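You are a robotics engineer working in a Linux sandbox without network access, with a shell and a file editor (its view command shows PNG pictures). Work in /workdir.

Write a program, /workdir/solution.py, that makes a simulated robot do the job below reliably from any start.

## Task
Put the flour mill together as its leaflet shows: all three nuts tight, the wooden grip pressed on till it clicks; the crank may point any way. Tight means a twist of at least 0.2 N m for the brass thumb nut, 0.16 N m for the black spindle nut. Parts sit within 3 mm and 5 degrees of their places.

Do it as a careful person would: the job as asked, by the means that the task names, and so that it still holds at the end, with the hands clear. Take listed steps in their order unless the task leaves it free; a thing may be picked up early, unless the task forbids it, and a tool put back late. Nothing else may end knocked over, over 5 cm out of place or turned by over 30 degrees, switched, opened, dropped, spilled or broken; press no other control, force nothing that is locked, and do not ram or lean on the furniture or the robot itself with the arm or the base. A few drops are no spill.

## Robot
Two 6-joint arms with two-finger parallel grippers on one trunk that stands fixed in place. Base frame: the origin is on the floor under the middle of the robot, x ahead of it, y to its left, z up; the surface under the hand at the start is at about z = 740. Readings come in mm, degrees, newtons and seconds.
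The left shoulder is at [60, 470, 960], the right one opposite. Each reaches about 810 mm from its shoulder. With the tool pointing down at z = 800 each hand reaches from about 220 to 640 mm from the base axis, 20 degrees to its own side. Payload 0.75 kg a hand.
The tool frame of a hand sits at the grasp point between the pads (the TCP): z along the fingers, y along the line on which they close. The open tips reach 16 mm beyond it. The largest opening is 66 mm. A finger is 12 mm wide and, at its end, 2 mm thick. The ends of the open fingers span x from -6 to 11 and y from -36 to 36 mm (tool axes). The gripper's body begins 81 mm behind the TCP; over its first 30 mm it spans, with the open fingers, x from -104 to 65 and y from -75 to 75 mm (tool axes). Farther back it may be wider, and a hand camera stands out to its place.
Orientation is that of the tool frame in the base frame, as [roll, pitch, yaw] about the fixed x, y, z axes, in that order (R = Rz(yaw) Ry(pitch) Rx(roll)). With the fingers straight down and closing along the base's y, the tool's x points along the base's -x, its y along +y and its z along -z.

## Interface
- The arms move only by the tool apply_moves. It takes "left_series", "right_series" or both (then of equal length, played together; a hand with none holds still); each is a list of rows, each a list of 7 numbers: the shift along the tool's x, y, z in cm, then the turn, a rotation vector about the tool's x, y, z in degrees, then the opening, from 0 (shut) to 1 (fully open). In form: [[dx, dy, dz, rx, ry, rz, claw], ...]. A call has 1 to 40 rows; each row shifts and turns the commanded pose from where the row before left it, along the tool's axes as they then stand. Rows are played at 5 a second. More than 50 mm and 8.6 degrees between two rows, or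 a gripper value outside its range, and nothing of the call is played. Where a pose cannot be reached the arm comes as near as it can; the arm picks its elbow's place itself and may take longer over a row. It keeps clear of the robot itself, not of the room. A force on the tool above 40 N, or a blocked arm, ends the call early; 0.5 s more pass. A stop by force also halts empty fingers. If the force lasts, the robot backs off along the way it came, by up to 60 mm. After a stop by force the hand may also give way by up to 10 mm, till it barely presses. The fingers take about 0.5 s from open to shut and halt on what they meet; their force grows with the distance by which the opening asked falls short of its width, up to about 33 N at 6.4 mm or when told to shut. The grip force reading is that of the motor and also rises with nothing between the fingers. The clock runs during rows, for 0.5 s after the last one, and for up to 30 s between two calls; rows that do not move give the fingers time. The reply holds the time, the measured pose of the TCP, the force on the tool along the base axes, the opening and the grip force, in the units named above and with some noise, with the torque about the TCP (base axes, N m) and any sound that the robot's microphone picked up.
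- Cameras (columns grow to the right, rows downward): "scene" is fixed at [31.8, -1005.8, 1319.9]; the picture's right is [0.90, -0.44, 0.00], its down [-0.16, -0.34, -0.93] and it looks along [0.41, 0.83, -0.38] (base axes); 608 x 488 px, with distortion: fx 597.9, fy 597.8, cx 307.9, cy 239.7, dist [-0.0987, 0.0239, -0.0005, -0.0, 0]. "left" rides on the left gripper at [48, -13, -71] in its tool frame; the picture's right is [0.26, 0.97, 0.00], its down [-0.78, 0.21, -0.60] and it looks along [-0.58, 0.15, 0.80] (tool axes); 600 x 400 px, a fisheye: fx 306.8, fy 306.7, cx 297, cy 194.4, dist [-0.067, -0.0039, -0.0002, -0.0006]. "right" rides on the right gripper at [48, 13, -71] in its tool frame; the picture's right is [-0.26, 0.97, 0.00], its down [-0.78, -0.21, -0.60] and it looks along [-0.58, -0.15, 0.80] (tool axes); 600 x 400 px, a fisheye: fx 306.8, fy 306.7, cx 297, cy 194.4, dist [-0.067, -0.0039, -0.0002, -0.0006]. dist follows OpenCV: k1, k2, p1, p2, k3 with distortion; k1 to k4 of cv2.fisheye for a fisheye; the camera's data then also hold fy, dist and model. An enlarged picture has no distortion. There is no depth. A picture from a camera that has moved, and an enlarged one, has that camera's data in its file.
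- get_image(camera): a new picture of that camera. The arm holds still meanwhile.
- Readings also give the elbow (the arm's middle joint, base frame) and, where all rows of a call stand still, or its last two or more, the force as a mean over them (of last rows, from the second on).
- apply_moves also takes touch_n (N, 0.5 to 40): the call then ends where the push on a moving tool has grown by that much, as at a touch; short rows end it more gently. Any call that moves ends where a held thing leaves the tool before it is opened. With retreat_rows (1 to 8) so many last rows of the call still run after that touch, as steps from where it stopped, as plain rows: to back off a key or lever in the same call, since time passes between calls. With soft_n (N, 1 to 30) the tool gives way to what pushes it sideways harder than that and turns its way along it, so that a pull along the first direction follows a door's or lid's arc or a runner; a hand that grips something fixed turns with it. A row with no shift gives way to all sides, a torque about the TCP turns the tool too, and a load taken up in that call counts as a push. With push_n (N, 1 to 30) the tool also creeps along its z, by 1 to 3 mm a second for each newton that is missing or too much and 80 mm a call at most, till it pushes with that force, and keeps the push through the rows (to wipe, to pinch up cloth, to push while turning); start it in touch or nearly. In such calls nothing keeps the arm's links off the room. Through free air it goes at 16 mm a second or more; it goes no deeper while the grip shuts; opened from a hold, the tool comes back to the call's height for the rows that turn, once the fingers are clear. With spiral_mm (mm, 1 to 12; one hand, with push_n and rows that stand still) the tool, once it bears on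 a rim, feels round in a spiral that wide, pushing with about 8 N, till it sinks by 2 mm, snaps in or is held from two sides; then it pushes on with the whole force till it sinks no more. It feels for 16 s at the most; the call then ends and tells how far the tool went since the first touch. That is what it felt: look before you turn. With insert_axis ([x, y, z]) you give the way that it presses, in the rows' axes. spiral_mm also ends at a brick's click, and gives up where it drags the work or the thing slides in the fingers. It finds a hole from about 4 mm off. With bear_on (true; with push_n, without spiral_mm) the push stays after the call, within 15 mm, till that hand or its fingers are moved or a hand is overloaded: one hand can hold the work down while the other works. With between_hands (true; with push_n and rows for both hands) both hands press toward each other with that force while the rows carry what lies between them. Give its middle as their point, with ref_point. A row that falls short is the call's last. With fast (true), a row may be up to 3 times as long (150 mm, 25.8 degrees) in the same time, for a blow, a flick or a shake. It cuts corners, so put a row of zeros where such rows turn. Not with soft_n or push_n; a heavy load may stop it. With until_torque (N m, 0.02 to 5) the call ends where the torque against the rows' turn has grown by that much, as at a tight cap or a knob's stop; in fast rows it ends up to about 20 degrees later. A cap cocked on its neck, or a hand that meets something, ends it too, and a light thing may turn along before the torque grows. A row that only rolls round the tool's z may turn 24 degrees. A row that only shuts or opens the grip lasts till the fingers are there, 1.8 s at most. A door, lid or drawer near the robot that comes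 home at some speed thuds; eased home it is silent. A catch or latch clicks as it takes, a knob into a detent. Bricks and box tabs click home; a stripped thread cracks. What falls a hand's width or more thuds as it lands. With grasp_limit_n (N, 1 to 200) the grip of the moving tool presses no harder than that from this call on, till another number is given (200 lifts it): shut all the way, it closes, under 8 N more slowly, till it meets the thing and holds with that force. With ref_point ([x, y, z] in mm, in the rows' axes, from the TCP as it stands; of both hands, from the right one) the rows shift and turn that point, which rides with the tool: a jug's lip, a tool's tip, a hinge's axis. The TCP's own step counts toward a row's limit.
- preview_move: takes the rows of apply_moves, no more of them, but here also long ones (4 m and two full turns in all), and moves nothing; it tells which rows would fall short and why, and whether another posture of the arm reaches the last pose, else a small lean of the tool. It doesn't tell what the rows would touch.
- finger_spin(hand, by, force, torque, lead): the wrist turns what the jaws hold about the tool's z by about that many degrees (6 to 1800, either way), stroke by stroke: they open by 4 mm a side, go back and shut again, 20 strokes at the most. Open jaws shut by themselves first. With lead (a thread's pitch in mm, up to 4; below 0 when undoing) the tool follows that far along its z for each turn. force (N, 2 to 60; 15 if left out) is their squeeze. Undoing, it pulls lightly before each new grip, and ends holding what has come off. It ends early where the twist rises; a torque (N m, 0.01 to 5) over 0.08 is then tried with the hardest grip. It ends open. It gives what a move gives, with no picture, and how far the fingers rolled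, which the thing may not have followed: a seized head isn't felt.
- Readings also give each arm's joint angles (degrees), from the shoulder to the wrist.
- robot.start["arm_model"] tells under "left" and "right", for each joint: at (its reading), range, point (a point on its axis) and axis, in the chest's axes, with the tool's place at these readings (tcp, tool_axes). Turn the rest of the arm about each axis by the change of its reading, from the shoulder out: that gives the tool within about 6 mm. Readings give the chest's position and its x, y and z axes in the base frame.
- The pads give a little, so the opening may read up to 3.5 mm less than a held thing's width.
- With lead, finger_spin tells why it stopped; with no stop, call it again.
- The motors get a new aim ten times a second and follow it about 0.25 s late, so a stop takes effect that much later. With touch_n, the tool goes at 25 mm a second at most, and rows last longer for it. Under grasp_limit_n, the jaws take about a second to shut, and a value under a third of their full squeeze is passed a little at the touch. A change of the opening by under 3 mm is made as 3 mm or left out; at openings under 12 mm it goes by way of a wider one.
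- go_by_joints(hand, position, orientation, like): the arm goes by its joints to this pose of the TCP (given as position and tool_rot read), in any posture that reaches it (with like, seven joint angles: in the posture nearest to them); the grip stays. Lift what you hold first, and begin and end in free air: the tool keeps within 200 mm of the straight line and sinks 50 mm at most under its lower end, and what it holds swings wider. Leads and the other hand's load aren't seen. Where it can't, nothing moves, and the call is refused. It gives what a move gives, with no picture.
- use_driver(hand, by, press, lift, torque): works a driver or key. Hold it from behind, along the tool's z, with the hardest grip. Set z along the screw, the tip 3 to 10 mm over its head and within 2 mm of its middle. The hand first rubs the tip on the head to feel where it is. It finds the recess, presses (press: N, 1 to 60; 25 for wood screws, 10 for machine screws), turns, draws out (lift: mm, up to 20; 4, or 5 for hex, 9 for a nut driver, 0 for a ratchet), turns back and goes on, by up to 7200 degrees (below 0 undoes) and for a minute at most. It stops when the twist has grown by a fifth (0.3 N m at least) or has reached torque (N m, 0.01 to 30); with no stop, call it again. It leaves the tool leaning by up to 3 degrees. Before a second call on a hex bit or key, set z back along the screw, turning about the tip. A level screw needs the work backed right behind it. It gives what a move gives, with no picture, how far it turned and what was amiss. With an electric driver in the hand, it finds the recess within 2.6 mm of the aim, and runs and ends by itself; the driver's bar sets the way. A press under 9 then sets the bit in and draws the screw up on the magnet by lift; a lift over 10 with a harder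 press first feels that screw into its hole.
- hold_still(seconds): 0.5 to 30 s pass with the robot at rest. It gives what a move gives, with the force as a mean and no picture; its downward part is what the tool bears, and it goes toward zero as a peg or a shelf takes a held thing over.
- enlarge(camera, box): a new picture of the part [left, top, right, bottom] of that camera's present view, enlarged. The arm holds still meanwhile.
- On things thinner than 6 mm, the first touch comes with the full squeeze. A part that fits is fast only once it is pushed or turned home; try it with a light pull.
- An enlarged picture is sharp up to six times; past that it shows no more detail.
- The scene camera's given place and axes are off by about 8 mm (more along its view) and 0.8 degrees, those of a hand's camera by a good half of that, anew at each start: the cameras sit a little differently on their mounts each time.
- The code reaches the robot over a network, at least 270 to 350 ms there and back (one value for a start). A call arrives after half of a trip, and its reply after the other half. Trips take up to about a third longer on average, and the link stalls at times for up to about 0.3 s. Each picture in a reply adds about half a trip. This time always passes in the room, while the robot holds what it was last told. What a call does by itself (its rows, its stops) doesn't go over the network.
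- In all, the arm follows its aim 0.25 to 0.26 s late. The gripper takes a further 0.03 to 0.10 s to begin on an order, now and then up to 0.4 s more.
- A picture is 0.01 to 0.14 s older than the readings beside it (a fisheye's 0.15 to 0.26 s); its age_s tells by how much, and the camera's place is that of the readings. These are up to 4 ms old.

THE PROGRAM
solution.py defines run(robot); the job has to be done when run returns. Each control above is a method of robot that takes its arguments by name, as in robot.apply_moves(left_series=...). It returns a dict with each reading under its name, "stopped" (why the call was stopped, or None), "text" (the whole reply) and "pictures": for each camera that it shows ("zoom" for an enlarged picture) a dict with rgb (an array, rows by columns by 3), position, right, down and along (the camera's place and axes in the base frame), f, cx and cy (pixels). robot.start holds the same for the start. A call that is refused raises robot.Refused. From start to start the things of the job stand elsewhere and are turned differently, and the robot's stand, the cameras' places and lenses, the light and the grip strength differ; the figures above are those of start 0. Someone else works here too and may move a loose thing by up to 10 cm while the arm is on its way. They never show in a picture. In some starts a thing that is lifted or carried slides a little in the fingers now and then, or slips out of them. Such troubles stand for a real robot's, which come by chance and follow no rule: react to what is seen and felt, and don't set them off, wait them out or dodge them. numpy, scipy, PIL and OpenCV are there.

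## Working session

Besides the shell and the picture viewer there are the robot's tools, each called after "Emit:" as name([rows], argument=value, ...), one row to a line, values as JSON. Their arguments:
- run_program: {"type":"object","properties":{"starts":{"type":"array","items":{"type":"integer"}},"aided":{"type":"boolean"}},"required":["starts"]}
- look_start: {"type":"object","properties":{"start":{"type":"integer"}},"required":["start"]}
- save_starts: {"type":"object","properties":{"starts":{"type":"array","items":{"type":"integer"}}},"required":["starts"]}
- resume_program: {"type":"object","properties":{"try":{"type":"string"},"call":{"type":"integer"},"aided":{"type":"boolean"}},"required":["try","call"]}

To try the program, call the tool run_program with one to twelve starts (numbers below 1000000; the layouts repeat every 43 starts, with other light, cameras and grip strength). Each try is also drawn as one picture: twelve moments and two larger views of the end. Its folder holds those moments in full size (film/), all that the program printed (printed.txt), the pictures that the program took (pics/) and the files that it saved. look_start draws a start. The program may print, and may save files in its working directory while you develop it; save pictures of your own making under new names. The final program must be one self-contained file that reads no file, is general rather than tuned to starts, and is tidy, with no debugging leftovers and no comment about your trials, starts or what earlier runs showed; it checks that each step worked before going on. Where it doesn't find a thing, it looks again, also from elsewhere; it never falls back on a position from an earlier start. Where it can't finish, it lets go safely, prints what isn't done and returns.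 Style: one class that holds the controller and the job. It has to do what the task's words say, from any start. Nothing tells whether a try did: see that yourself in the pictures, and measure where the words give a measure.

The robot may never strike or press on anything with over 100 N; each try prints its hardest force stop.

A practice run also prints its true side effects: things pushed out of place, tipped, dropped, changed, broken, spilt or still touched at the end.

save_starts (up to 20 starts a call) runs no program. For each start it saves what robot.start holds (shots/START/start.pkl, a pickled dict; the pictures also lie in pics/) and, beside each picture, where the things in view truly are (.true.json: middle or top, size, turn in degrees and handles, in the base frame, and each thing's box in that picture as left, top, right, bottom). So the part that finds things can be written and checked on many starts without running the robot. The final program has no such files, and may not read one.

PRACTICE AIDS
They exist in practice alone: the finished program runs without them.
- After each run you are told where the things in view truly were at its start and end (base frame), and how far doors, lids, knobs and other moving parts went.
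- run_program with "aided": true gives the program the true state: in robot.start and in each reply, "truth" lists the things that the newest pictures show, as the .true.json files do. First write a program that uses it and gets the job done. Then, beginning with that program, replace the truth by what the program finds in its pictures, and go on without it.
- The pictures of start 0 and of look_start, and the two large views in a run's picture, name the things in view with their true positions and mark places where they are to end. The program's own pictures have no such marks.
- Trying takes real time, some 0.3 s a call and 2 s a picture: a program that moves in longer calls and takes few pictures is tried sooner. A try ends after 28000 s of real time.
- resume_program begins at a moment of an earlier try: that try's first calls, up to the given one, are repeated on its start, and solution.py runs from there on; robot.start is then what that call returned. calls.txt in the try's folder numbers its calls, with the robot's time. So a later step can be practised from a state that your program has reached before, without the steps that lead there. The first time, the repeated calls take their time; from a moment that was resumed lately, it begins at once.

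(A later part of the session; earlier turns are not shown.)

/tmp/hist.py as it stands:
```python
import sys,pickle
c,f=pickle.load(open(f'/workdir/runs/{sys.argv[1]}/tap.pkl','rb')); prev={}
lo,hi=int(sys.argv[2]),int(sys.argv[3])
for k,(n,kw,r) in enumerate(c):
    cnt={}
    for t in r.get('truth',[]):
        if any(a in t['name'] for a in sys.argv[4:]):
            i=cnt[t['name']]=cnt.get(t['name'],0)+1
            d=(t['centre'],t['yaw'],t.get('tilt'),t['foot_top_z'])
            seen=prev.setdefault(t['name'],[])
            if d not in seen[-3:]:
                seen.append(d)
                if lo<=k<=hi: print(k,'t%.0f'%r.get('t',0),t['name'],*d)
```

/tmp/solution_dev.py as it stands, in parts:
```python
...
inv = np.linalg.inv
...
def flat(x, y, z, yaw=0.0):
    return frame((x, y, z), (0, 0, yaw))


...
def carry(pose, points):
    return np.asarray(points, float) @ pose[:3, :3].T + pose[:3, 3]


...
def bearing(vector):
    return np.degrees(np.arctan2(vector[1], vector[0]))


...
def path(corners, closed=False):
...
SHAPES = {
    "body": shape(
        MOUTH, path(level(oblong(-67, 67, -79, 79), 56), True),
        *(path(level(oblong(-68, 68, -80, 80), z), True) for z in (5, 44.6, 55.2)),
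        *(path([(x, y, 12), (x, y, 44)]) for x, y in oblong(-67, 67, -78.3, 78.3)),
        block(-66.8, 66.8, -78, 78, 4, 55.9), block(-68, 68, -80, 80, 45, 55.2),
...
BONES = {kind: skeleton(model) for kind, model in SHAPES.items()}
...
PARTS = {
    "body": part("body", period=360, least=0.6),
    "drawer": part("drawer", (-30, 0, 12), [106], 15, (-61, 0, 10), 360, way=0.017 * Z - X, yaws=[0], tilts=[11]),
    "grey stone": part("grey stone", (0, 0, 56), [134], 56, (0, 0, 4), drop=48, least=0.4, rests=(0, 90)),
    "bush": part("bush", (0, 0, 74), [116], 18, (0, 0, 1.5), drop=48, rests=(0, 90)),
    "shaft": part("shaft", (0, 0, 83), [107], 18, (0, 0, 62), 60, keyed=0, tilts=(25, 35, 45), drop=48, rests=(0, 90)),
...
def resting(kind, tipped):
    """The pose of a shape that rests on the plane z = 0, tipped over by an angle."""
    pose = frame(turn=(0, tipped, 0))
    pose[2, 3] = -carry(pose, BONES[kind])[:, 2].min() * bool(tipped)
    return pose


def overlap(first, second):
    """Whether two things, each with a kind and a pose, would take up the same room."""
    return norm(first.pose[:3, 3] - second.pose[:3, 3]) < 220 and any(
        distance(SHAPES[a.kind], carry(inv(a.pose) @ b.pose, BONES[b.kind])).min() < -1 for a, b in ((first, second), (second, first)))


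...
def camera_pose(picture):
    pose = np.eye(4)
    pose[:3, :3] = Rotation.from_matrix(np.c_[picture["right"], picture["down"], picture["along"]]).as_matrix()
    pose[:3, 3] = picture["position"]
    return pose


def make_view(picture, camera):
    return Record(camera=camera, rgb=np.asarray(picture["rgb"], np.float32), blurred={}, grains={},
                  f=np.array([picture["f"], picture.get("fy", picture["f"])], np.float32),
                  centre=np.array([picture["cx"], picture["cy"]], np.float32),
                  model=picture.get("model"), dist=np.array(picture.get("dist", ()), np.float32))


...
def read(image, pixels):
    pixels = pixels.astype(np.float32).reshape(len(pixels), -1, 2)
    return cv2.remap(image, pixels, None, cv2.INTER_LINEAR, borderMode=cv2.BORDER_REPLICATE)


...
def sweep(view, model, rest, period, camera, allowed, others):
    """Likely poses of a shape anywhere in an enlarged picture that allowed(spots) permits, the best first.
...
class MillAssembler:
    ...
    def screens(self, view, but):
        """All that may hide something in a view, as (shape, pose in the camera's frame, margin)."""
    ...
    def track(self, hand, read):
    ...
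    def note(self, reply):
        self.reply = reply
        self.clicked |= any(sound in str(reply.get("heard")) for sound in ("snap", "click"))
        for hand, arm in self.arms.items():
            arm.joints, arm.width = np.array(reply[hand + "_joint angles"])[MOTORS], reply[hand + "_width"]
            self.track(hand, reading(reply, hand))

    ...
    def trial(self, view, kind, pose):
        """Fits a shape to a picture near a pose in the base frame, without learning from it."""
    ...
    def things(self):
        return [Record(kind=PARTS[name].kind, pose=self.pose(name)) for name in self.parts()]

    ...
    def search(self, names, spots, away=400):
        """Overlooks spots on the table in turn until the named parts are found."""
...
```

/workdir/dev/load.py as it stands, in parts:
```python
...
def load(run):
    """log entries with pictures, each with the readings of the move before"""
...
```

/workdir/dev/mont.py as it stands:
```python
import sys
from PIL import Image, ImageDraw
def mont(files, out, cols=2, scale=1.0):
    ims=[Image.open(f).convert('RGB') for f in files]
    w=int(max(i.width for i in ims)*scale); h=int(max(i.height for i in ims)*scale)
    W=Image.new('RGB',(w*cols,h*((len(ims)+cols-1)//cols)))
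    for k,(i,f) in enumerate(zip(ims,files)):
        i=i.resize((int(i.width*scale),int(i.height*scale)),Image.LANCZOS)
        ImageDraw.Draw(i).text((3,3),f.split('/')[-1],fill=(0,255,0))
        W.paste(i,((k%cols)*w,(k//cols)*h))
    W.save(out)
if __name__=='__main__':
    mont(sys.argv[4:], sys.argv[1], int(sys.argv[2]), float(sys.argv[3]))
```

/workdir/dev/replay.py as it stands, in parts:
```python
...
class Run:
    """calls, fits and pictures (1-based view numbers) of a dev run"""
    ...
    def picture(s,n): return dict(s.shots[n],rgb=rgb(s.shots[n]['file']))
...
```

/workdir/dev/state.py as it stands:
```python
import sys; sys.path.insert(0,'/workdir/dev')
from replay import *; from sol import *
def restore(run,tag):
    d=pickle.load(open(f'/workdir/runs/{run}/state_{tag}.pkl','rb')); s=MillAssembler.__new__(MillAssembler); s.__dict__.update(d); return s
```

```bash
cd /workdir && python3 - <<'E'
import pickle,re
P=pickle.load(open('runs/041_start0/probe.pkl','rb'))
print(P[3][-1][:700]); print(P[40][-1][:700])
T={}
for h,y,z,t,yaw,text in P:
    m=re.search(r"row (\d+): ([^;)]*)",text)
    v='ok' if not m else ('%d'%(400-6*(int(m[1])-1)))+('' if "robot's body" in m[2] else m[2][:6].replace(' ','_'))
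    T.setdefault((h,y,z,t),[]).append('%4d:%-9s'%(yaw,v))
for k,v in T.items(): print(k,' '.join(v))
E
```

```text
right hand would fall short: row 30, 31, 32, 33, 34, 35, 36, 37, 38, 39, 40 (row 30: the arm would meet the robot's body; short by 5.0 mm and 0.0 degrees; no clear posture reaches the last pose from here)
right hand would fall short: row 1, 2, 3, 4, 5, 6, 7, 8, 9, 10, 11, 12, 13, 14, 15, 16, 17, 18, 19, 20, 21, 22, 23, 24, 25, 26, 27, 28, 29, 30, 31, 32, 33, 34, 35, 36, 37, 38, 39, 40 (row 1: the arm can't take that pose from this posture; short by 97.0 mm and 17.0 degrees; no clear posture reaches the last pose from here)
('right', -270, 762, 0) -135:256joint_  -90:232        -45:232          0:226         45:232         90:232        135:232        180:196      
('right', -270, 800, 0) -135:268joint_  -90:226        -45:220          0:190         45:220         90:226        135:220        180:190      
('right', -270, 762, 30) -135:298joint_  -90:244        -45:262          0:268         45:268joint_   90:244        135:214        180:178      
('right', -270, 800, 30) -135:298joint_  -90:226        -45:244          0:220         45:250joint_   90:232        135:208        180:184      
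('right', -270, 762, 45) -135:310joint_  -90:244        -45:280          0:286         45:400the_ar   90:244joint_  135:202        180:172      
('right', -270, 800, 45) -135:304joint_  -90:232        -45:250          0:274         45:400the_ar   90:232        135:202        180:184      
('right', -270, 762, 60) -135:310joint_  -90:244        -45:304          0:370joint_   45:400the_ar   90:298joint_  135:202        180:400joint_
('right', -270, 800, 60) -135:310joint_  -90:244        -45:280          0:274         45:400the_ar   90:256joint_  135:208        180:400joint_
('right', -270, 762, -30) -135:292        -90:244        -45:208          0:178         45:214         90:244        135:292        180:328      
('right', -270, 800, -30) -135:280        -90:226        -45:208          0:184         45:208         90:226        135:280        180:310      
('right', -270, 762, -45) -135:298        -90:244        -45:202          0:178         45:202         90:244        135:298        180:334      
('right', -270, 800, -45) -135:298        -90:232        -45:208          0:184         45:208         90:232        135:298        180:334      
('right', 200, 762, 0)  -90:400the_ar    0:400the_ar   90:400the_ar  180:400the_ar
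('right', 200, 800, 0)  -90:400the_ar    0:400the_ar   90:400the_ar  180:400the_ar
('right', 200, 762, 45)  -90:400the_ar    0:400the_ar   90:400the_ar  180:400joint_
('right', 200, 800, 45)  -90:400the_ar    0:400the_ar   90:400the_ar  180:400the_ar
('right', 200, 762, -45)  -90:400joint_    0:400the_ar   90:400the_ar  180:400the_ar
('right', 200, 800, -45)  -90:400the_ar    0:400the_ar   90:400the_ar  180:400the_ar
('right', -470, 762, 0)  -90:244          0:226         90:244        180:400joint_
('right', -470, 800, 0)  -90:238          0:220         90:238        180:400joint_
('right', -470, 762, 45)  -90:244          0:400joint_   90:244        180:400joint_
('right', -470, 800, 45)  -90:232          0:400joint_   90:238        180:400joint_
('right', -470, 762, -45)  -90:244          0:178         90:244        180:400joint_
('right', -470, 800, -45)  -90:238          0:184         90:232        180:400joint_
('left', 0, 762, 0) -135:226        -90:232        -45:232          0:196         45:232         90:226        135:400joint_  180:196      
('left', 0, 800, 0) -135:220        -90:226        -45:214          0:190         45:214         90:220        135:400joint_  180:190      
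('left', 0, 762, 45) -135:202        -90:244        -45:280          0:274         45:400joint_   90:400joint_  135:400joint_  180:400joint_
('left', 0, 800, 45) -135:202        -90:232        -45:256          0:274         45:400joint_   90:400joint_  135:400joint_  180:400joint_
```

```bash
cd /workdir && cp /tmp/solution_dev.py solution.py; cl(){ sed 's/np.float64//g' | cut -c1-${1:-230}; }; f=runs/040_start9/log.txt; n=$(grep -n "note dropped shaft" $f | cut -d: -f1); sed -n "$n,$((n+52))p" $f | grep -v squeeze | cl; echo; grep -n "plan crank" $f | cl; python3 /tmp/hist.py 040_start9 120 330 shaft hopper casing | head -30
```

```text
note dropped shaft [540. 215. 868.]
checkpoint dropshaft call 140
> recover #140 t335 shaft
> find #140 t335 shaft
> search #140 t335
   #141 left  to [356. 257. 990.] err [ 1.  -0.1  3.8 -0.3 -0.8  0.3] F [ 6. -4.  1.] w 65.7
   #141 right to [ 181. -165.  978.] err [ 0.3  0.7 -3.3 -0.8  0.2 -0. ] F [0. 0. 3.] w 66.0
   v071 left  body          ok  0.80 n 825 u2.5 [ 0.5 -2.5  1.8 -0.2 -0.1  0.1] 0.2s
   guesses []
   guesses []
> search #143 t341 340
   #144 left  to [388. 301. 942.] err [-0.2  0.1 -1.   0.2 -0.  -0.2] F [ 1. -2.  4.] w 65.7
   #144 right to [ 180. -165.  978.] err [-0.7 -0.5 -1.8 -0.1  0.2  0. ] F [1. 6. 1.] w 66.0
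   v073 left  body          ok  0.79 n 782 u2.5 [ 1.4 -0.7  1.5 -0.2  0.   0.1] 0.2s
   guesses []
   #147 left  to [395. 195. 942.] err [ 0.8  0.4 -1.4 -0.1  0.4  0.3] F [-6.  4. -2.] w 65.7
   #147 right to [ 181. -165.  978.] err [-0.3 -1.3 -0.2 -0.  -0.2  0.2] F [ 0.  3. -1.] w 66.0
   v075 left  body          ok  0.83 n 887 u1.1 [ 0.  -0.5 -0.2  0.  -0.1  0.1] 0.3s
   guesses []
   #150 left  to [324. 259. 942.] err [ 0.9 -1.1  2.5 -0.4 -1.  -0.1] F [ 6. -4.  0.] w 65.7
   #150 right to [ 181. -165.  978.] err [-0.2 -0.6 -3.9 -0.6  0.1 -0.1] F [-2. -4. -2.] w 66.0
   v077 left  body          ok  0.80 n 546 u1.6 [ 0.8 -0.8  0.6 -0.1 -0.1  0.1] 0.2s
   guesses []
   guesses []
> survey #152 t358
> search #152 t358 400
   #153 left  to [379. 222. 990.] err [-1.4  2.7 -5.1  0.3  0.7  0.1] F [-6.  4. -2.] w 65.7
   #153 right to [ 181. -165.  978.] err [ 0.   0.4  0.8  0.1 -0.1 -0.1] F [ 1.  2. -4.] w 66.0
   v079 left  body          ok  0.82 n 868 u0.8 [-0.5 -0.1  0.2 -0.   0.  -0. ] 0.2s
   guesses [('bush', (0.95), 0, 537.0, 328.0, 753.0), ('casing', (0.94), 1, 566.0, 196.0, 751.0), ('beige stone', (0.74), 0, 458.0, 310.0, 752.0), ('grey stone', (0.66), 0, 456.0, 310.0, 754.0), ('grey stone', (0.62), 0, 454.0, 20
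   guesses [('bush', (0.95), 0, 537.0, 328.0, 753.0), ('casing', (0.94), 1, 566.0, 196.0, 751.0), ('beige stone', (0.75), 0, 457.0, 310.0, 752.0), ('beige stone', (0.74), 0, 458.0, 310.0, 752.0), ('grey stone', (0.66), 0, 456.0, 3
   #168 left  to [372. 319. 990.] err [-1.2  0.6  4.2 -0.1 -0.7 -0.2] F [ 7. -4.  2.] w 65.7
   #168 right to [ 181. -165.  978.] err [-0.1  0.3  3.4  0.5 -0.2  0.3] F [ 0.  1. -0.] w 66.0
   v093 left  body          ok  0.82 n1037 u1.9 [ 0.4 -0.8  1.6 -0.2  0.1  0.1] 0.2s
   guesses [('bush', (0.95), 0, 537.0, 328.0, 753.0), ('casing', (0.94), 1, 566.0, 196.0, 751.0), ('hopper', (0.89), 0, 644.0, 308.0, 752.0), ('beige stone', (0.75), 0, 457.0, 310.0, 752.0), ('beige stone', (0.74), 0, 458.0, 310.0
   guesses [('bush', (0.95), 0, 537.0, 328.0, 753.0), ('casing', (0.94), 1, 566.0, 196.0, 751.0), ('hopper', (0.89), 0, 644.0, 308.0, 752.0), ('beige stone', (0.75), 0, 457.0, 310.0, 752.0), ('beige stone', (0.74), 0, 458.0, 310.0
   #179 right to [ 379. -222.  990.] err [-0.3  1.2 -3.9 -0.4 -0.1  0.2] F [-6. -5. -2.] w 66.0
   #179 left  to [181. 160. 979.] err [ 1.9 -0.3  3.6 -0.6  0.3  0.1] F [ 1. -1.  2.] w 65.7
   v103 right body          ok  0.85 n 847 u0.7 [ 0.  -0.3 -0.   0.  -0.   0.1] 0.2s
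   guesses [('bush', (0.95), 0, 537.0, 328.0, 753.0), ('casing', (0.94), 1, 566.0, 196.0, 751.0), ('thumb nut', (0.92), 1, 511.0, -304.0, 747.0), ('thumb nut', (0.92), 1, 507.0, -232.0, 748.0), ('hopper', (0.89), 0, 644.0, 308.0, 
   guesses [('bush', (0.95), 0, 537.0, 328.0, 753.0), ('casing', (0.94), 1, 566.0, 196.0, 751.0), ('thumb nut', (0.92), 1, 511.0, -304.0, 747.0), ('thumb nut', (0.92), 1, 507.0, -232.0, 748.0), ('hopper', (0.89), 0, 644.0, 308.0, 
   #191 right to [ 372. -319.  990.] err [ 0.5 -0.6  3.7 -0.1 -0.2  0. ] F [8. 3. 2.] w 66.0
   #191 left  to [181. 160. 979.] err [ 0.1 -0.6 -3.   0.2  0.2  0. ] F [0. 0. 2.] w 65.7
   v114 right body          ok  0.84 n1060 u0.7 [-0.1  0.2 -0.1 -0.  -0.1  0. ] 0.3s
   guesses [('bush', (0.95), 0, 537.0, 328.0, 753.0), ('casing', (0.94), 1, 566.0, 196.0, 751.0), ('pillar', (0.94), 2, 686.0, -276.0, 748.0), ('thumb nut', (0.92), 1, 511.0, -304.0, 747.0), ('thumb nut', (0.92), 1, 507.0, -232.0,
   guesses [('bush', (0.95), 0, 537.0, 328.0, 753.0), ('casing', (0.94), 1, 566.0, 196.0, 751.0), ('pillar', (0.94), 2, 686.0, -276.0, 748.0), ('thumb nut', (0.92), 1, 511.0, -304.0, 747.0), ('thumb nut', (0.92), 1, 507.0, -232.0,
   guesses [('bush', (0.95), 0, 537.0, 328.0, 753.0), ('casing', (0.94), 1, 566.0, 196.0, 751.0), ('pillar', (0.94), 2, 686.0, -276.0, 748.0), ('thumb nut', (0.92), 1, 511.0, -304.0, 747.0), ('thumb nut', (0.92), 1, 507.0, -232.0,
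> search #199 t517 330
> search #199 t517 380
   est shaft [677.1 240.7 752.9] z 740.0..765.9 yaw -49.4 lean 85.7 true [([647.0, 236.0, 760.0], [746.0, 774.0], 58.0, 92)]
> stand_up #199 t517 shaft
   plan_turn shaft left cost 448.2 lean 86 -> 90 tool tilt 4 -> 0 [342. 333. 752.] 0.9s
> grasp #199 t517 shaft 448.24173231674183 left

344:   plan crank right cost 3392.9 tilt 45 swing 69 place 3364.8 [300   0] 0.2s
135 t326 drive shaft [667.0, 176.0, 798.0] -91.0 0 [750.0, 846.0]
136 t328 drive shaft [664.0, 177.0, 814.0] -92.0 1 [766.0, 862.0]
138 t333 drive shaft [564.0, 209.0, 904.0] -92.0 32 [858.0, 951.0]
139 t335 drive shaft [647.0, 236.0, 760.0] 58.0 92 [746.0, 774.0]
204 t552 drive shaft [646.0, 234.0, 760.0] 59.0 92 [745.0, 774.0]
204 t552 copper hopper [642.0, 301.0, 772.0] -93.0 3 [748.0, 795.0]
205 t555 drive shaft [642.0, 226.0, 760.0] 66.0 92 [744.0, 776.0]
205 t555 wooden stone casing [561.0, 191.0, 771.0] -92.0 0 [750.0, 792.0]
205 t555 copper hopper [636.0, 293.0, 778.0] -78.0 19 [738.0, 818.0]
206 t556 wooden stone casing [561.0, 190.0, 771.0] -92.0 0 [750.0, 792.0]
206 t556 copper hopper [636.0, 293.0, 778.0] -78.0 20 [738.0, 819.0]
207 t558 drive shaft [641.0, 226.0, 760.0] 66.0 92 [744.0, 776.0]
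207 t558 copper hopper [636.0, 292.0, 778.0] -78.0 20 [738.0, 819.0]
208 t560 drive shaft [637.0, 222.0, 760.0] 86.0 90 [749.0, 770.0]
208 t560 copper hopper [634.0, 287.0, 775.0] -83.0 11 [744.0, 807.0]
209 t561 drive shaft [637.0, 222.0, 759.0] 141.0 91 [749.0, 770.0]
209 t561 copper hopper [634.0, 288.0, 775.0] -84.0 10 [744.0, 805.0]
210 t563 drive shaft [636.0, 222.0, 760.0] 89.0 90 [749.0, 770.0]
210 t563 copper hopper [633.0, 291.0, 770.0] -83.0 0 [750.0, 791.0]
211 t565 drive shaft [628.0, 223.0, 760.0] 141.0 91 [749.0, 770.0]
211 t565 copper hopper [632.0, 289.0, 770.0] -87.0 0 [750.0, 791.0]
212 t566 wooden stone casing [555.0, 184.0, 771.0] -92.0 0 [750.0, 792.0]
213 t570 wooden stone casing [555.0, 183.0, 771.0] -92.0 0 [750.0, 792.0]
217 t577 drive shaft [628.0, 222.0, 759.0] 143.0 91 [749.0, 770.0]
217 t577 wooden stone casing [560.0, 192.0, 771.0] -93.0 0 [750.0, 792.0]
217 t577 copper hopper [626.0, 283.0, 770.0] -87.0 0 [750.0, 791.0]
218 t580 drive shaft [625.0, 217.0, 759.0] 142.0 91 [749.0, 770.0]
218 t580 wooden stone casing [568.0, 190.0, 771.0] -86.0 0 [750.0, 793.0]
218 t580 copper hopper [624.0, 277.0, 777.0] -82.0 16 [740.0, 813.0]
219 t581 drive shaft [625.0, 217.0, 759.0] 148.0 91 [749.0, 770.0]
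```

```bash
cd /workdir && cl(){ sed 's/np.float64//g' | cut -c1-${1:-230}; }; f=runs/040_start1/log.txt; n=$(grep -n "note dropped grip" $f | cut -d: -f1); sed -n "$n,$((n+40))p" $f | grep "guesses\|search\|est\|v[0-9]" | cl 200; f=runs/040_start7/log.txt; n=$(grep -n "FAILED grip" $f | cut -d: -f1); sed -n "$((n-8)),${n}p" $f | cl; python3 - <<'E'
import pickle
c,f=pickle.load(open('/workdir/runs/040_start1/tap.pkl','rb'))
print([k for k,x in enumerate(c) if x[2].get('truth')][-3:], len(c)); print(c[170][2]['text'][-500:]); print(c[172][2].keys())
E
```

```text
> search #235 t517
   v102 right body          ok  0.80 n 208 u1.3 [ 1.3 -0.4 -0.6 -0.  -0.1 -0.1] 0.2s
   guesses [('grip', (0.77), 6, 239.0, -229.0, 780.0)]
   guesses [('grip', (0.77), 6, 239.0, -229.0, 780.0)]
> search #239 t523 340
   est grip [ 236.4 -231.1  798.3] z 779.5..817.1 yaw -7.9 lean 6.3 true [([440.0, -305.0, 770.0], [750.0, 790.0], -90.0, 0)]
   v105 right grip          ok  0.74 n 290 u4.1 [ -4.8  11.2 -15.3  -0.8   1.3  -0. ] 0.5s
   v106 right grip          JLT 0.51 n 302 u1.6 [-7.7  0.8 -0.   3.3  0.5  0. ] 0.5s
   v107 right grip          JLT 0.80 n 325 u3.9 [ 1.5  0.6 -2.5 -2.2  6.7 -0. ] 0.5s
   v108 right grip          JLT 0.52 n 309 u1.4 [-0.7 -0.1  0.4  2.3 -2.2 -0. ] 0.5s
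   plan grip right cost 0.1 tilt 0 swing -1 place 0.1 [350   0] 0.1s
> grasp #288 t709 grip 0.09681928566464905 right
   #289 right to [ 410. -218.  903.] err [-0.7  1.5 -5.1 -0.4  0.2 -0.1] F [-6. -3. -0.] w 65.9
   #289 left  to [183. 163. 978.] err [-2.2  3.1 -0.  -0.3 -0.  -0. ] F [-0. -0. -4.] w 66.0
   v150 right grip          ok  0.78 n 310 u4.2 [  5.4   0.8 -16.9  -0.   -0.    0. ] 0.5s
   #291 right to [ 415. -218.  837.] err [ 0.5  0.5  1.3 -0.1 -0.1  0.1] F [1. 2. 3.] w 65.9
   v151 right grip          REJ 0.37 n 336 u2.0 [ 1.2 -0.1 -1.1 -0.  -0.  -0. ] 0.5s
! Setback in grasp the grip is not where it was
note FAILED grip the grip is not where it was
[132, 133, 134] 311
, 37.7, 13.8]
right_elbow: [44.2, -516.9, 1261.9]
left joints allow a turn about the tool's z of: [180.0, -160.0]
right joints allow a turn about the tool's z of: [160.0, -190.0]
chest position: [0.1, 0.1, 959.9]
chest axes: [[1.0, 0.0, 0.0], [0.0, 1.0, 0.0], [0.0, 0.0, 1.0]]
stops so far: 1, the hardest at 40 N
stopped in row 4 (left hand): the force on the tool passed its limit at 40 N (the readings are from after the stop) (hand on the robot's body); the commanded pose is now the measured one
dict_keys(['stopped', 'text', '4.24 times; it has an f, cx and cy of its own', 'truth', 'pictures'])
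```

```bash
cd /workdir && cl(){ sed 's/np.float64//g' | cut -c1-${1:-230}; }; f=runs/040_start7/log.txt; grep -n "^> s[ue]\|^note\|grip'" $f | cl 260 | sed -n 1,60p; python3 dev/mont.py /tmp/m.png 3 0.6 runs/040_start1/v104.jpg runs/040_start1/v105.jpg runs/040_start1/v107.jpg runs/040_start7/v150.jpg runs/040_start9/v072.jpg runs/040_start9/v074.jpg
```

```text
6:> search #3 t6 400
8:> search #6 t9 400
9:> search #6 t9 330
10:> search #6 t9 380
16:> survey #9 t16
17:> search #9 t16 400
29:> search #61 t142 330
30:> search #61 t142 380
31:note missing []
118:note dropped spindle nut [ 422. -220.  894.]
122:> search #117 t261
129:> search #122 t267 340
145:> set_down #131 t290 right
152:note recovered spindle nut
166:> set_down #145 t321 right
181:note FAILED thumb nut 2 the way was blocked
199:note dropped shaft [511. 230. 867.]
203:> search #168 t378
209:> search #172 t384 340
223:> survey #182 t402
224:> search #182 t402 400
246:> search #235 t579 330
247:> search #235 t579 380
263:> set_down #245 t615 left
284:> set_down #263 t656 left
307:> set_down #282 t698 left
314:note recovered shaft
324:note FAILED grip the grip is not where it was
341:note dropped crank [ 529. -219.  874.]
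345:> search #304 t739
352:> search #308 t746 340
370:> set_down #319 t768 right
377:note recovered crank
395:note dropped bush [489. 323. 870.]
399:> search #338 t806
406:> search #344 t812 340
423:> set_down #354 t841 left
430:note recovered bush
```

View /tmp/m.png

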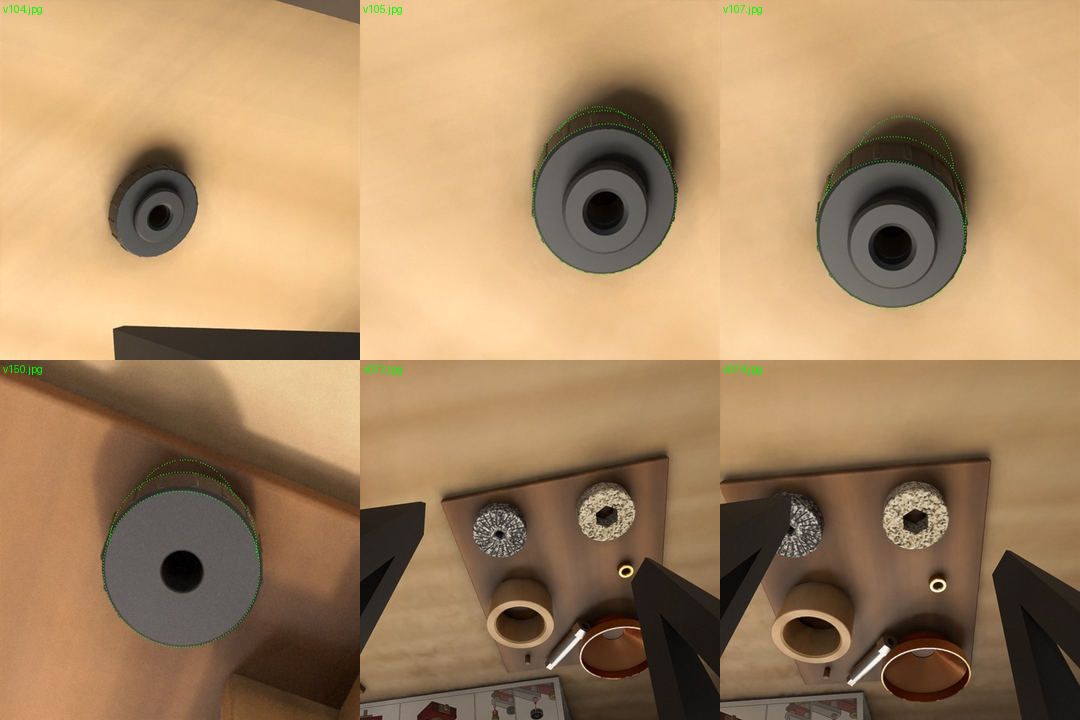

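```bash
cd /workdir && cat > /tmp/t_fall.py <<'E'
import sys,time; sys.path.insert(0,'/workdir/dev')
from state import *
def setup(run,tag,view):
    R=Run(run); s=restore(run,tag); p=R.picture(view)
    k=max(i for i in range(p['call']) if R.calls[i][0]=='apply_moves'); s.note(R.calls[k][2])
    hand=p['camera']; s.track(hand,camera_pose(p)@inv(s.arms[hand].mount))
    return s,hand,make_view(p,hand+' camera'),R
if __name__=='__main__':
  for run,tag,view,name in [('040_start9','dropshaft',72,'shaft'),('040_start9','dropshaft',74,'shaft'),('040_start7','dropshaft',None,'shaft'),('040_start8','dropshaft',None,'shaft')]:
    if view is None:
        L=open(f'/workdir/runs/{run}/log.txt').read().split('note dropped '+name)[1]
        import re; view=int(re.search(r' v(\d+) ',L)[1])+1
    s,hand,wide,R=setup(run,tag,view); kind=PARTS[name].kind; s.fallen.add(kind)
    camera=s.pose(hand+' camera'); t=time.time()
    rest=flat(0,0,750)@resting(kind,90)@flat(0,0,0,30)
    poses=sweep(wide,SHAPES[kind],rest,360,camera,lambda p:np.ones(len(p),bool),s.screens(wide,None))
    print(run,view,len(poses),'%.1fs'%(time.time()-t))
    for pose in poses[:8]:
        g=s.trial(wide,kind,pose); B=carry(g.pose,BONES[kind])
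        print('  ',carry(pose,48*Z).round(),'%.0f'%bearing(pose[:3,2]),'->',carry(g.pose,48*Z).round(),'%.0f %.2f'%(bearing(g.pose[:3,2]),g.score),[(t.kind) for t in s.things() if overlap(g,t)])
E
timeout 500 python3 /tmp/t_fall.py
```

```text
040_start9 72 10 0.5s
   [557. -20. 762.] -45 -> [557. -20. 762.] -45 0.00 []
   [568. 384. 760.] 47 -> [568. 384. 760.] 47 0.00 []
   [563. 381. 767.] 48 -> [563. 381. 767.] 48 0.00 []
   [515.  28. 765.] -45 -> [515.  28. 765.] -45 0.00 []
   [499.  41. 767.] -47 -> [499.  41. 767.] -47 0.00 []
   [494.  22. 760.] -49 -> [494.  22. 760.] -49 0.00 []
   [500.  40. 766.] -47 -> [500.  40. 766.] -47 0.00 []
   [541.  -2. 765.] -46 -> [541.  -2. 765.] -46 0.00 []
040_start9 74 9 0.6s
   [677. 426. 760.] 13 -> [677. 426. 760.] 13 0.00 []
   [618. 413. 761.] 12 -> [618. 413. 761.] 12 0.00 []
   [700. 434. 761.] -165 -> [700. 434. 761.] -165 0.00 []
   [650. 421. 764.] -164 -> [650. 421. 764.] -164 0.00 []
   [665. 422. 765.] -166 -> [665. 422. 765.] -166 0.00 []
   [612. 392. 759.] -168 -> [609. 409. 761.] -169 -0.00 []
   [606. 390. 764.] 13 -> [606. 376. 767.] -1 0.13 []
   [604. 389. 761.] 13 -> [605. 380. 753.] 0 0.14 []
040_start7 81 3 0.5s
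   [514. 398. 761.] -128 -> [514. 398. 761.] -128 0.00 []
   [515. 277. 762.] -4 -> [530. 277. 735.] -4 0.47 []
   [513. 396. 768.] -130 -> [513. 396. 768.] -130 0.00 []
040_start8 82 11 0.5s
   [558. 362. 762.] -140 -> [558. 362. 762.] -140 0.00 []
   [608. 179. 765.] 1 -> [615. 177. 760.] -2 0.42 ['casing']
   [613. 176. 763.] -179 -> [616. 178. 752.] 180 0.39 ['casing']
   [659.  94. 767.] -86 -> [664.  99. 775.] -85 0.23 []
   [656. 117. 764.] -80 -> [659. 121. 760.] -82 0.21 []
   [625.  19. 761.] 97 -> [620.  25. 761.] 95 0.25 []
   [622.  -3. 763.] 96 -> [618.  -2. 763.] 96 0.24 []
   [619. -16. 763.] 95 -> [618. -16. 762.] 92 0.27 []
```

```bash
cd /workdir && cl(){ sed 's/np.float64//g' | cut -c1-${1:-230}; }; f=runs/040_start7/log.txt; sed -n 199,262p $f | grep "guesses\|shaft" | cl 150 | awk 'NR<7 || NR>14'; grep " v.* shaft" $f | head -5 | cl; grep " v.* grip" runs/040_start9/log.txt | head -3 | cl;  grep " v.* spindle" runs/040_start8/log.txt | head -8 | cl
```

```text
note dropped shaft [511. 230. 867.]
checkpoint dropshaft call 168
> recover #168 t378 shaft
> find #168 t378 shaft
   guesses [('shaft', (0.55), 93, 469.0, 283.0, 743.0)]
   guesses [('shaft', (0.55), 93, 469.0, 283.0, 743.0)]
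   guesses [('casing', (0.93), 1, 558.0, 205.0, 750.0), ('hopper', (0.9), 0, 634.0, 319.0, 752.0), ('bush', (0.9), 0, 526.0, 337.0, 751.0), ('pillar',
   guesses [('casing', (0.93), 1, 558.0, 205.0, 750.0), ('hopper', (0.9), 0, 634.0, 319.0, 752.0), ('bush', (0.9), 0, 526.0, 337.0, 751.0), ('pillar',
   guesses [('casing', (0.93), 1, 558.0, 205.0, 750.0), ('hopper', (0.9), 0, 634.0, 319.0, 752.0), ('bush', (0.9), 0, 526.0, 337.0, 751.0), ('pillar',
   guesses [('casing', (0.93), 1, 558.0, 205.0, 750.0), ('hopper', (0.9), 0, 634.0, 319.0, 752.0), ('bush', (0.9), 0, 526.0, 337.0, 751.0), ('pillar',
   guesses [('casing', (0.93), 1, 558.0, 205.0, 750.0), ('hopper', (0.9), 0, 634.0, 319.0, 752.0), ('bush', (0.9), 0, 526.0, 337.0, 751.0), ('pillar',
   est shaft [506.4 280.8 760.2] z 750.0..770.4 yaw -3.2 lean 90.7 true [([509.0, 282.0, 759.0], [743.0, 775.0], 86.0, 91)]
> stand_up #235 t579 shaft
   plan_turn shaft left cost 157.2 lean 91 -> 90 tool tilt 1 -> 0 [329. 316. 752.] 0.9s
> grasp #235 t579 shaft 157.18487343247224 left
   v139 left  shaft         ok  0.71 n 440 u0.5 [-0.2  1.   1.5 -0.2  0.5  0.2] 0.6s
   v140 left  shaft         ok  0.71 n 440 u0.5 [-0.   0.2 -0.1  0.  -0.2 -0. ] 0.6s
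   v141 left  shaft         ok  0.68 n 377 u3.1 [ 0.1 -0.1  0.1  4.6 -0.3  0.4] 0.5s
   v077 left  shaft         ok  0.80 n 461 u1.7 [-2.6 -0.8  2.2 -0.2 -0.3 -0.3] 0.4s
   v078 left  shaft         ok  0.84 n 601 u3.3 [ 0.9  0.4 -1.6  0.1 -0.3  0.3] 0.2s
   v079 left  shaft         ok  0.80 n 476 u1.5 [ 1.2  0.6 -0.   0.3 -1.   0.1] 0.3s
   v139 left  shaft         ok  0.71 n 440 u0.5 [-0.2  1.   1.5 -0.2  0.5  0.2] 0.6s
   v140 left  shaft         ok  0.71 n 440 u0.5 [-0.   0.2 -0.1  0.  -0.2 -0. ] 0.6s
   v128 right grip          ok  0.81 n 310 u1.1 [-0.2  0.1  3.6  0.1  0.1 -0. ] 0.3s
   v129 right grip          ok  0.76 n 336 u2.0 [-0.2 -0.1  1.   0.   0.1  0. ] 0.5s
   v130 right grip          ok  0.68 n 316 u1.2 [ 0.3 -0.2  1.1 -0.2  0.1 -0. ] 0.6s
```

```bash
cd /workdir && python3 dev/mont.py /tmp/m.png 3 0.75 runs/040_start7/v139.jpg runs/040_start7/v141.jpg runs/040_start9/v129.jpg runs/040_start1/v074.jpg runs/040_start1/v076.jpg runs/040_start8/v082.jpg
```

```text
(no output)
```

View /tmp/m.png

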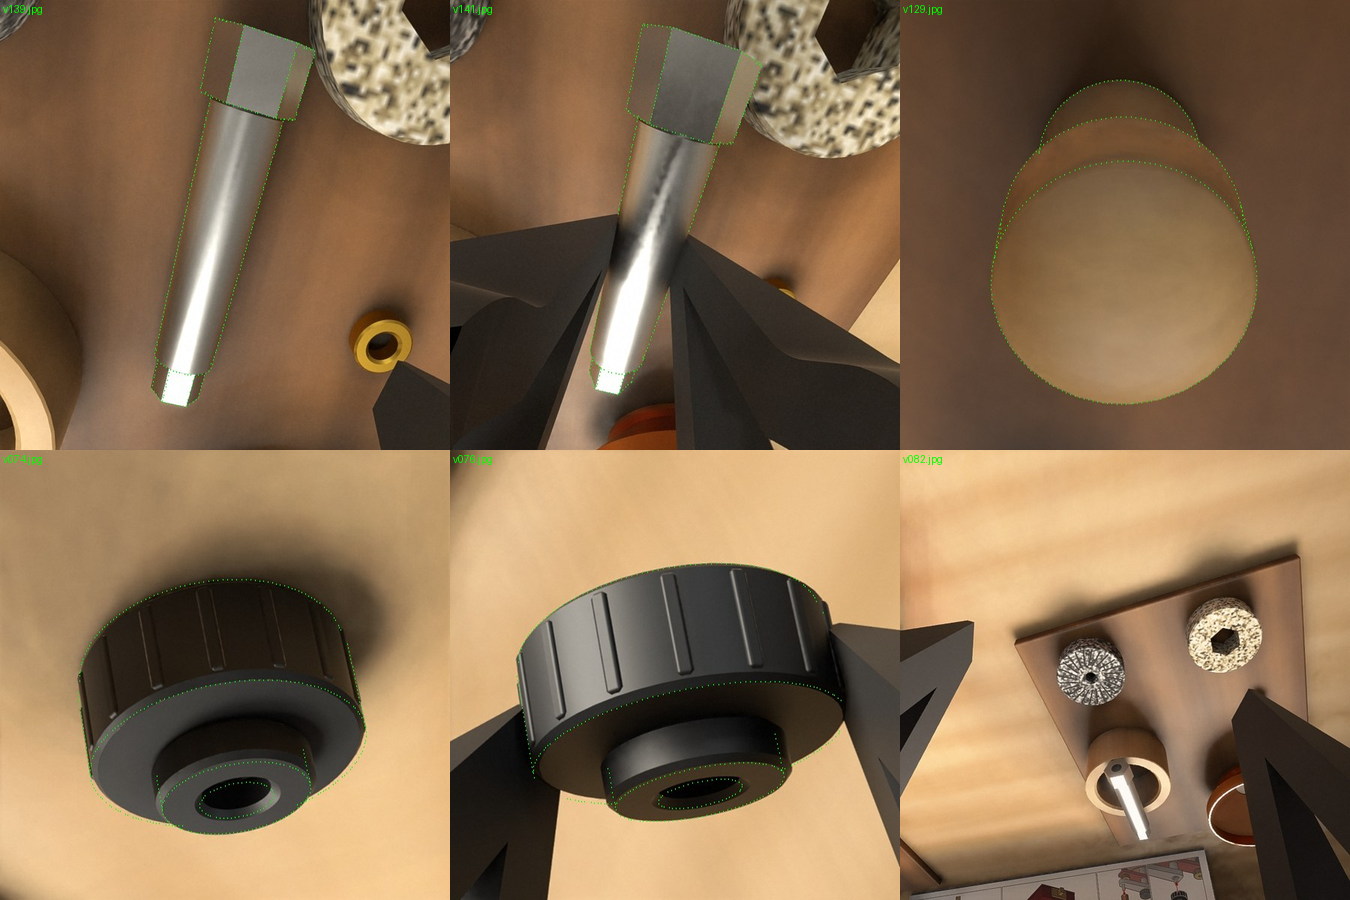

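```bash
cd /workdir && wc -l src/*.py src/*.txt && cat build.sh && ls runs | tail -20
```

```text
Arm hysteresis (cmd-q, deg): shoulder -1.7..-0.25, elbow -0.75..-0.15, others +-0.12; random scatter +-0.5 mm per call, slow creep at rest. "Someone" moves things when the hand approaches (seen: crank 30 mm).
Design: error-state Kalman filter over entities (tools, cameras, parts; parent+local pose), match(view,key)=grid search+edge refine per thing; idle hand = watcher camera at the mill.
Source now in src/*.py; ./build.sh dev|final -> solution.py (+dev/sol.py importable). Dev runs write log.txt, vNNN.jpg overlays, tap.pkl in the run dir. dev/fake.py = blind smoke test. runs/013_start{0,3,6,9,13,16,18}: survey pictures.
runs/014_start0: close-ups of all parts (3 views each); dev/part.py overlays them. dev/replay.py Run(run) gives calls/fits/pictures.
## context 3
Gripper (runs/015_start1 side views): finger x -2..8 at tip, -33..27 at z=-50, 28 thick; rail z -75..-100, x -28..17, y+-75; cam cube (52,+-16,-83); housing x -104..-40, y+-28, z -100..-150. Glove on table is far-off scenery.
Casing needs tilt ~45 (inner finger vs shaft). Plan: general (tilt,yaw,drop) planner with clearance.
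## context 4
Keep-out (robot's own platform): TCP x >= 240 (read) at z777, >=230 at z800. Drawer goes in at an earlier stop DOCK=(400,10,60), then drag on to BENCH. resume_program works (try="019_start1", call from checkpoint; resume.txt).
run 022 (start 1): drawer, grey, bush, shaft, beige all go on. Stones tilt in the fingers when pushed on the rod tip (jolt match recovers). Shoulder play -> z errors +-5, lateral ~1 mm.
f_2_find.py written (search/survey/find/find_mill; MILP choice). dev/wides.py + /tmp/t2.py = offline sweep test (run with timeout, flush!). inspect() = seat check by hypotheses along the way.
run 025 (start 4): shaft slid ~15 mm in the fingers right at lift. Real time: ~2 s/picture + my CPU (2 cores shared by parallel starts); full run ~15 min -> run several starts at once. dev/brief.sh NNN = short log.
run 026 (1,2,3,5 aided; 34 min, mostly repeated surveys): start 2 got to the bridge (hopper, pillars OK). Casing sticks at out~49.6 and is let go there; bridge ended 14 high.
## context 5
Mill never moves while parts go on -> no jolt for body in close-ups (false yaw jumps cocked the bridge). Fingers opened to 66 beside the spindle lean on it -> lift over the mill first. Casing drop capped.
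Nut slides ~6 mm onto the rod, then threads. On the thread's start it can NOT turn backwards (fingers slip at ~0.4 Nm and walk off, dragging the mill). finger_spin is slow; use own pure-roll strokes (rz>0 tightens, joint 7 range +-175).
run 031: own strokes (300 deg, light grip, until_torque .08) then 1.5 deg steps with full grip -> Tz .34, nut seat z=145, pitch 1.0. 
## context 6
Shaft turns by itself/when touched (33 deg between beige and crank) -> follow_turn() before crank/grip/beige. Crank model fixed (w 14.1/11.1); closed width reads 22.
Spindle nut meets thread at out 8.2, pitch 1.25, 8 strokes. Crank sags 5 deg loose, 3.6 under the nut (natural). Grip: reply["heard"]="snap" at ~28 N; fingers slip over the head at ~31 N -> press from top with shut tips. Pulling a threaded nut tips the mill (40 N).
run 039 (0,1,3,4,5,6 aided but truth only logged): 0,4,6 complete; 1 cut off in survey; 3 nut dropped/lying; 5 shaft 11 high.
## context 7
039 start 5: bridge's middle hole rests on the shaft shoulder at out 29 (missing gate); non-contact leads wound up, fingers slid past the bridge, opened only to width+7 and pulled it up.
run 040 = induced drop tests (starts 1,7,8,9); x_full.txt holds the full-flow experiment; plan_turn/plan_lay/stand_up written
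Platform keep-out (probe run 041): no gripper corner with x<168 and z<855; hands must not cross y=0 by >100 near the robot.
   212 src/a_geometry.py
    78 src/b_parts.py
    73 src/b_shapes.py
   229 src/c_pictures.py
   104 src/d_arms.py
   247 src/e_core.py
   138 src/f_1_plan.py
   122 src/f_2_find.py
    56 src/f_3_drag.py
   274 src/f_4_parts.py
    94 src/f_5_nuts.py
    82 src/f_6_job.py
    38 src/x_exp.py
     4 src/y_run.py
   130 src/z_dev.py
    21 src/x_full.txt
  1902 total
#!/bin/bash
# ./build.sh dev|final
cd /workdir
cat src/a_geometry.py src/b_shapes.py src/b_parts.py src/c_pictures.py src/d_arms.py src/e_core.py $(ls src/f_*.py 2>/dev/null) > dev/sol.py
if [ "$1" = final ]; then cat dev/sol.py src/y_run.py > solution.py; else cat dev/sol.py src/z_dev.py src/x_exp.py > solution.py; fi
python3 -c "import ast;ast.parse(open('/workdir/solution.py').read())"
030_start2
031_start2
032_start2
033_start2
034_start2
035_start2
036_start2
037_start2
038_start2
039_start0
039_start1
039_start3
039_start4
039_start5
039_start6
040_start1
040_start7
040_start8
040_start9
041_start0
```

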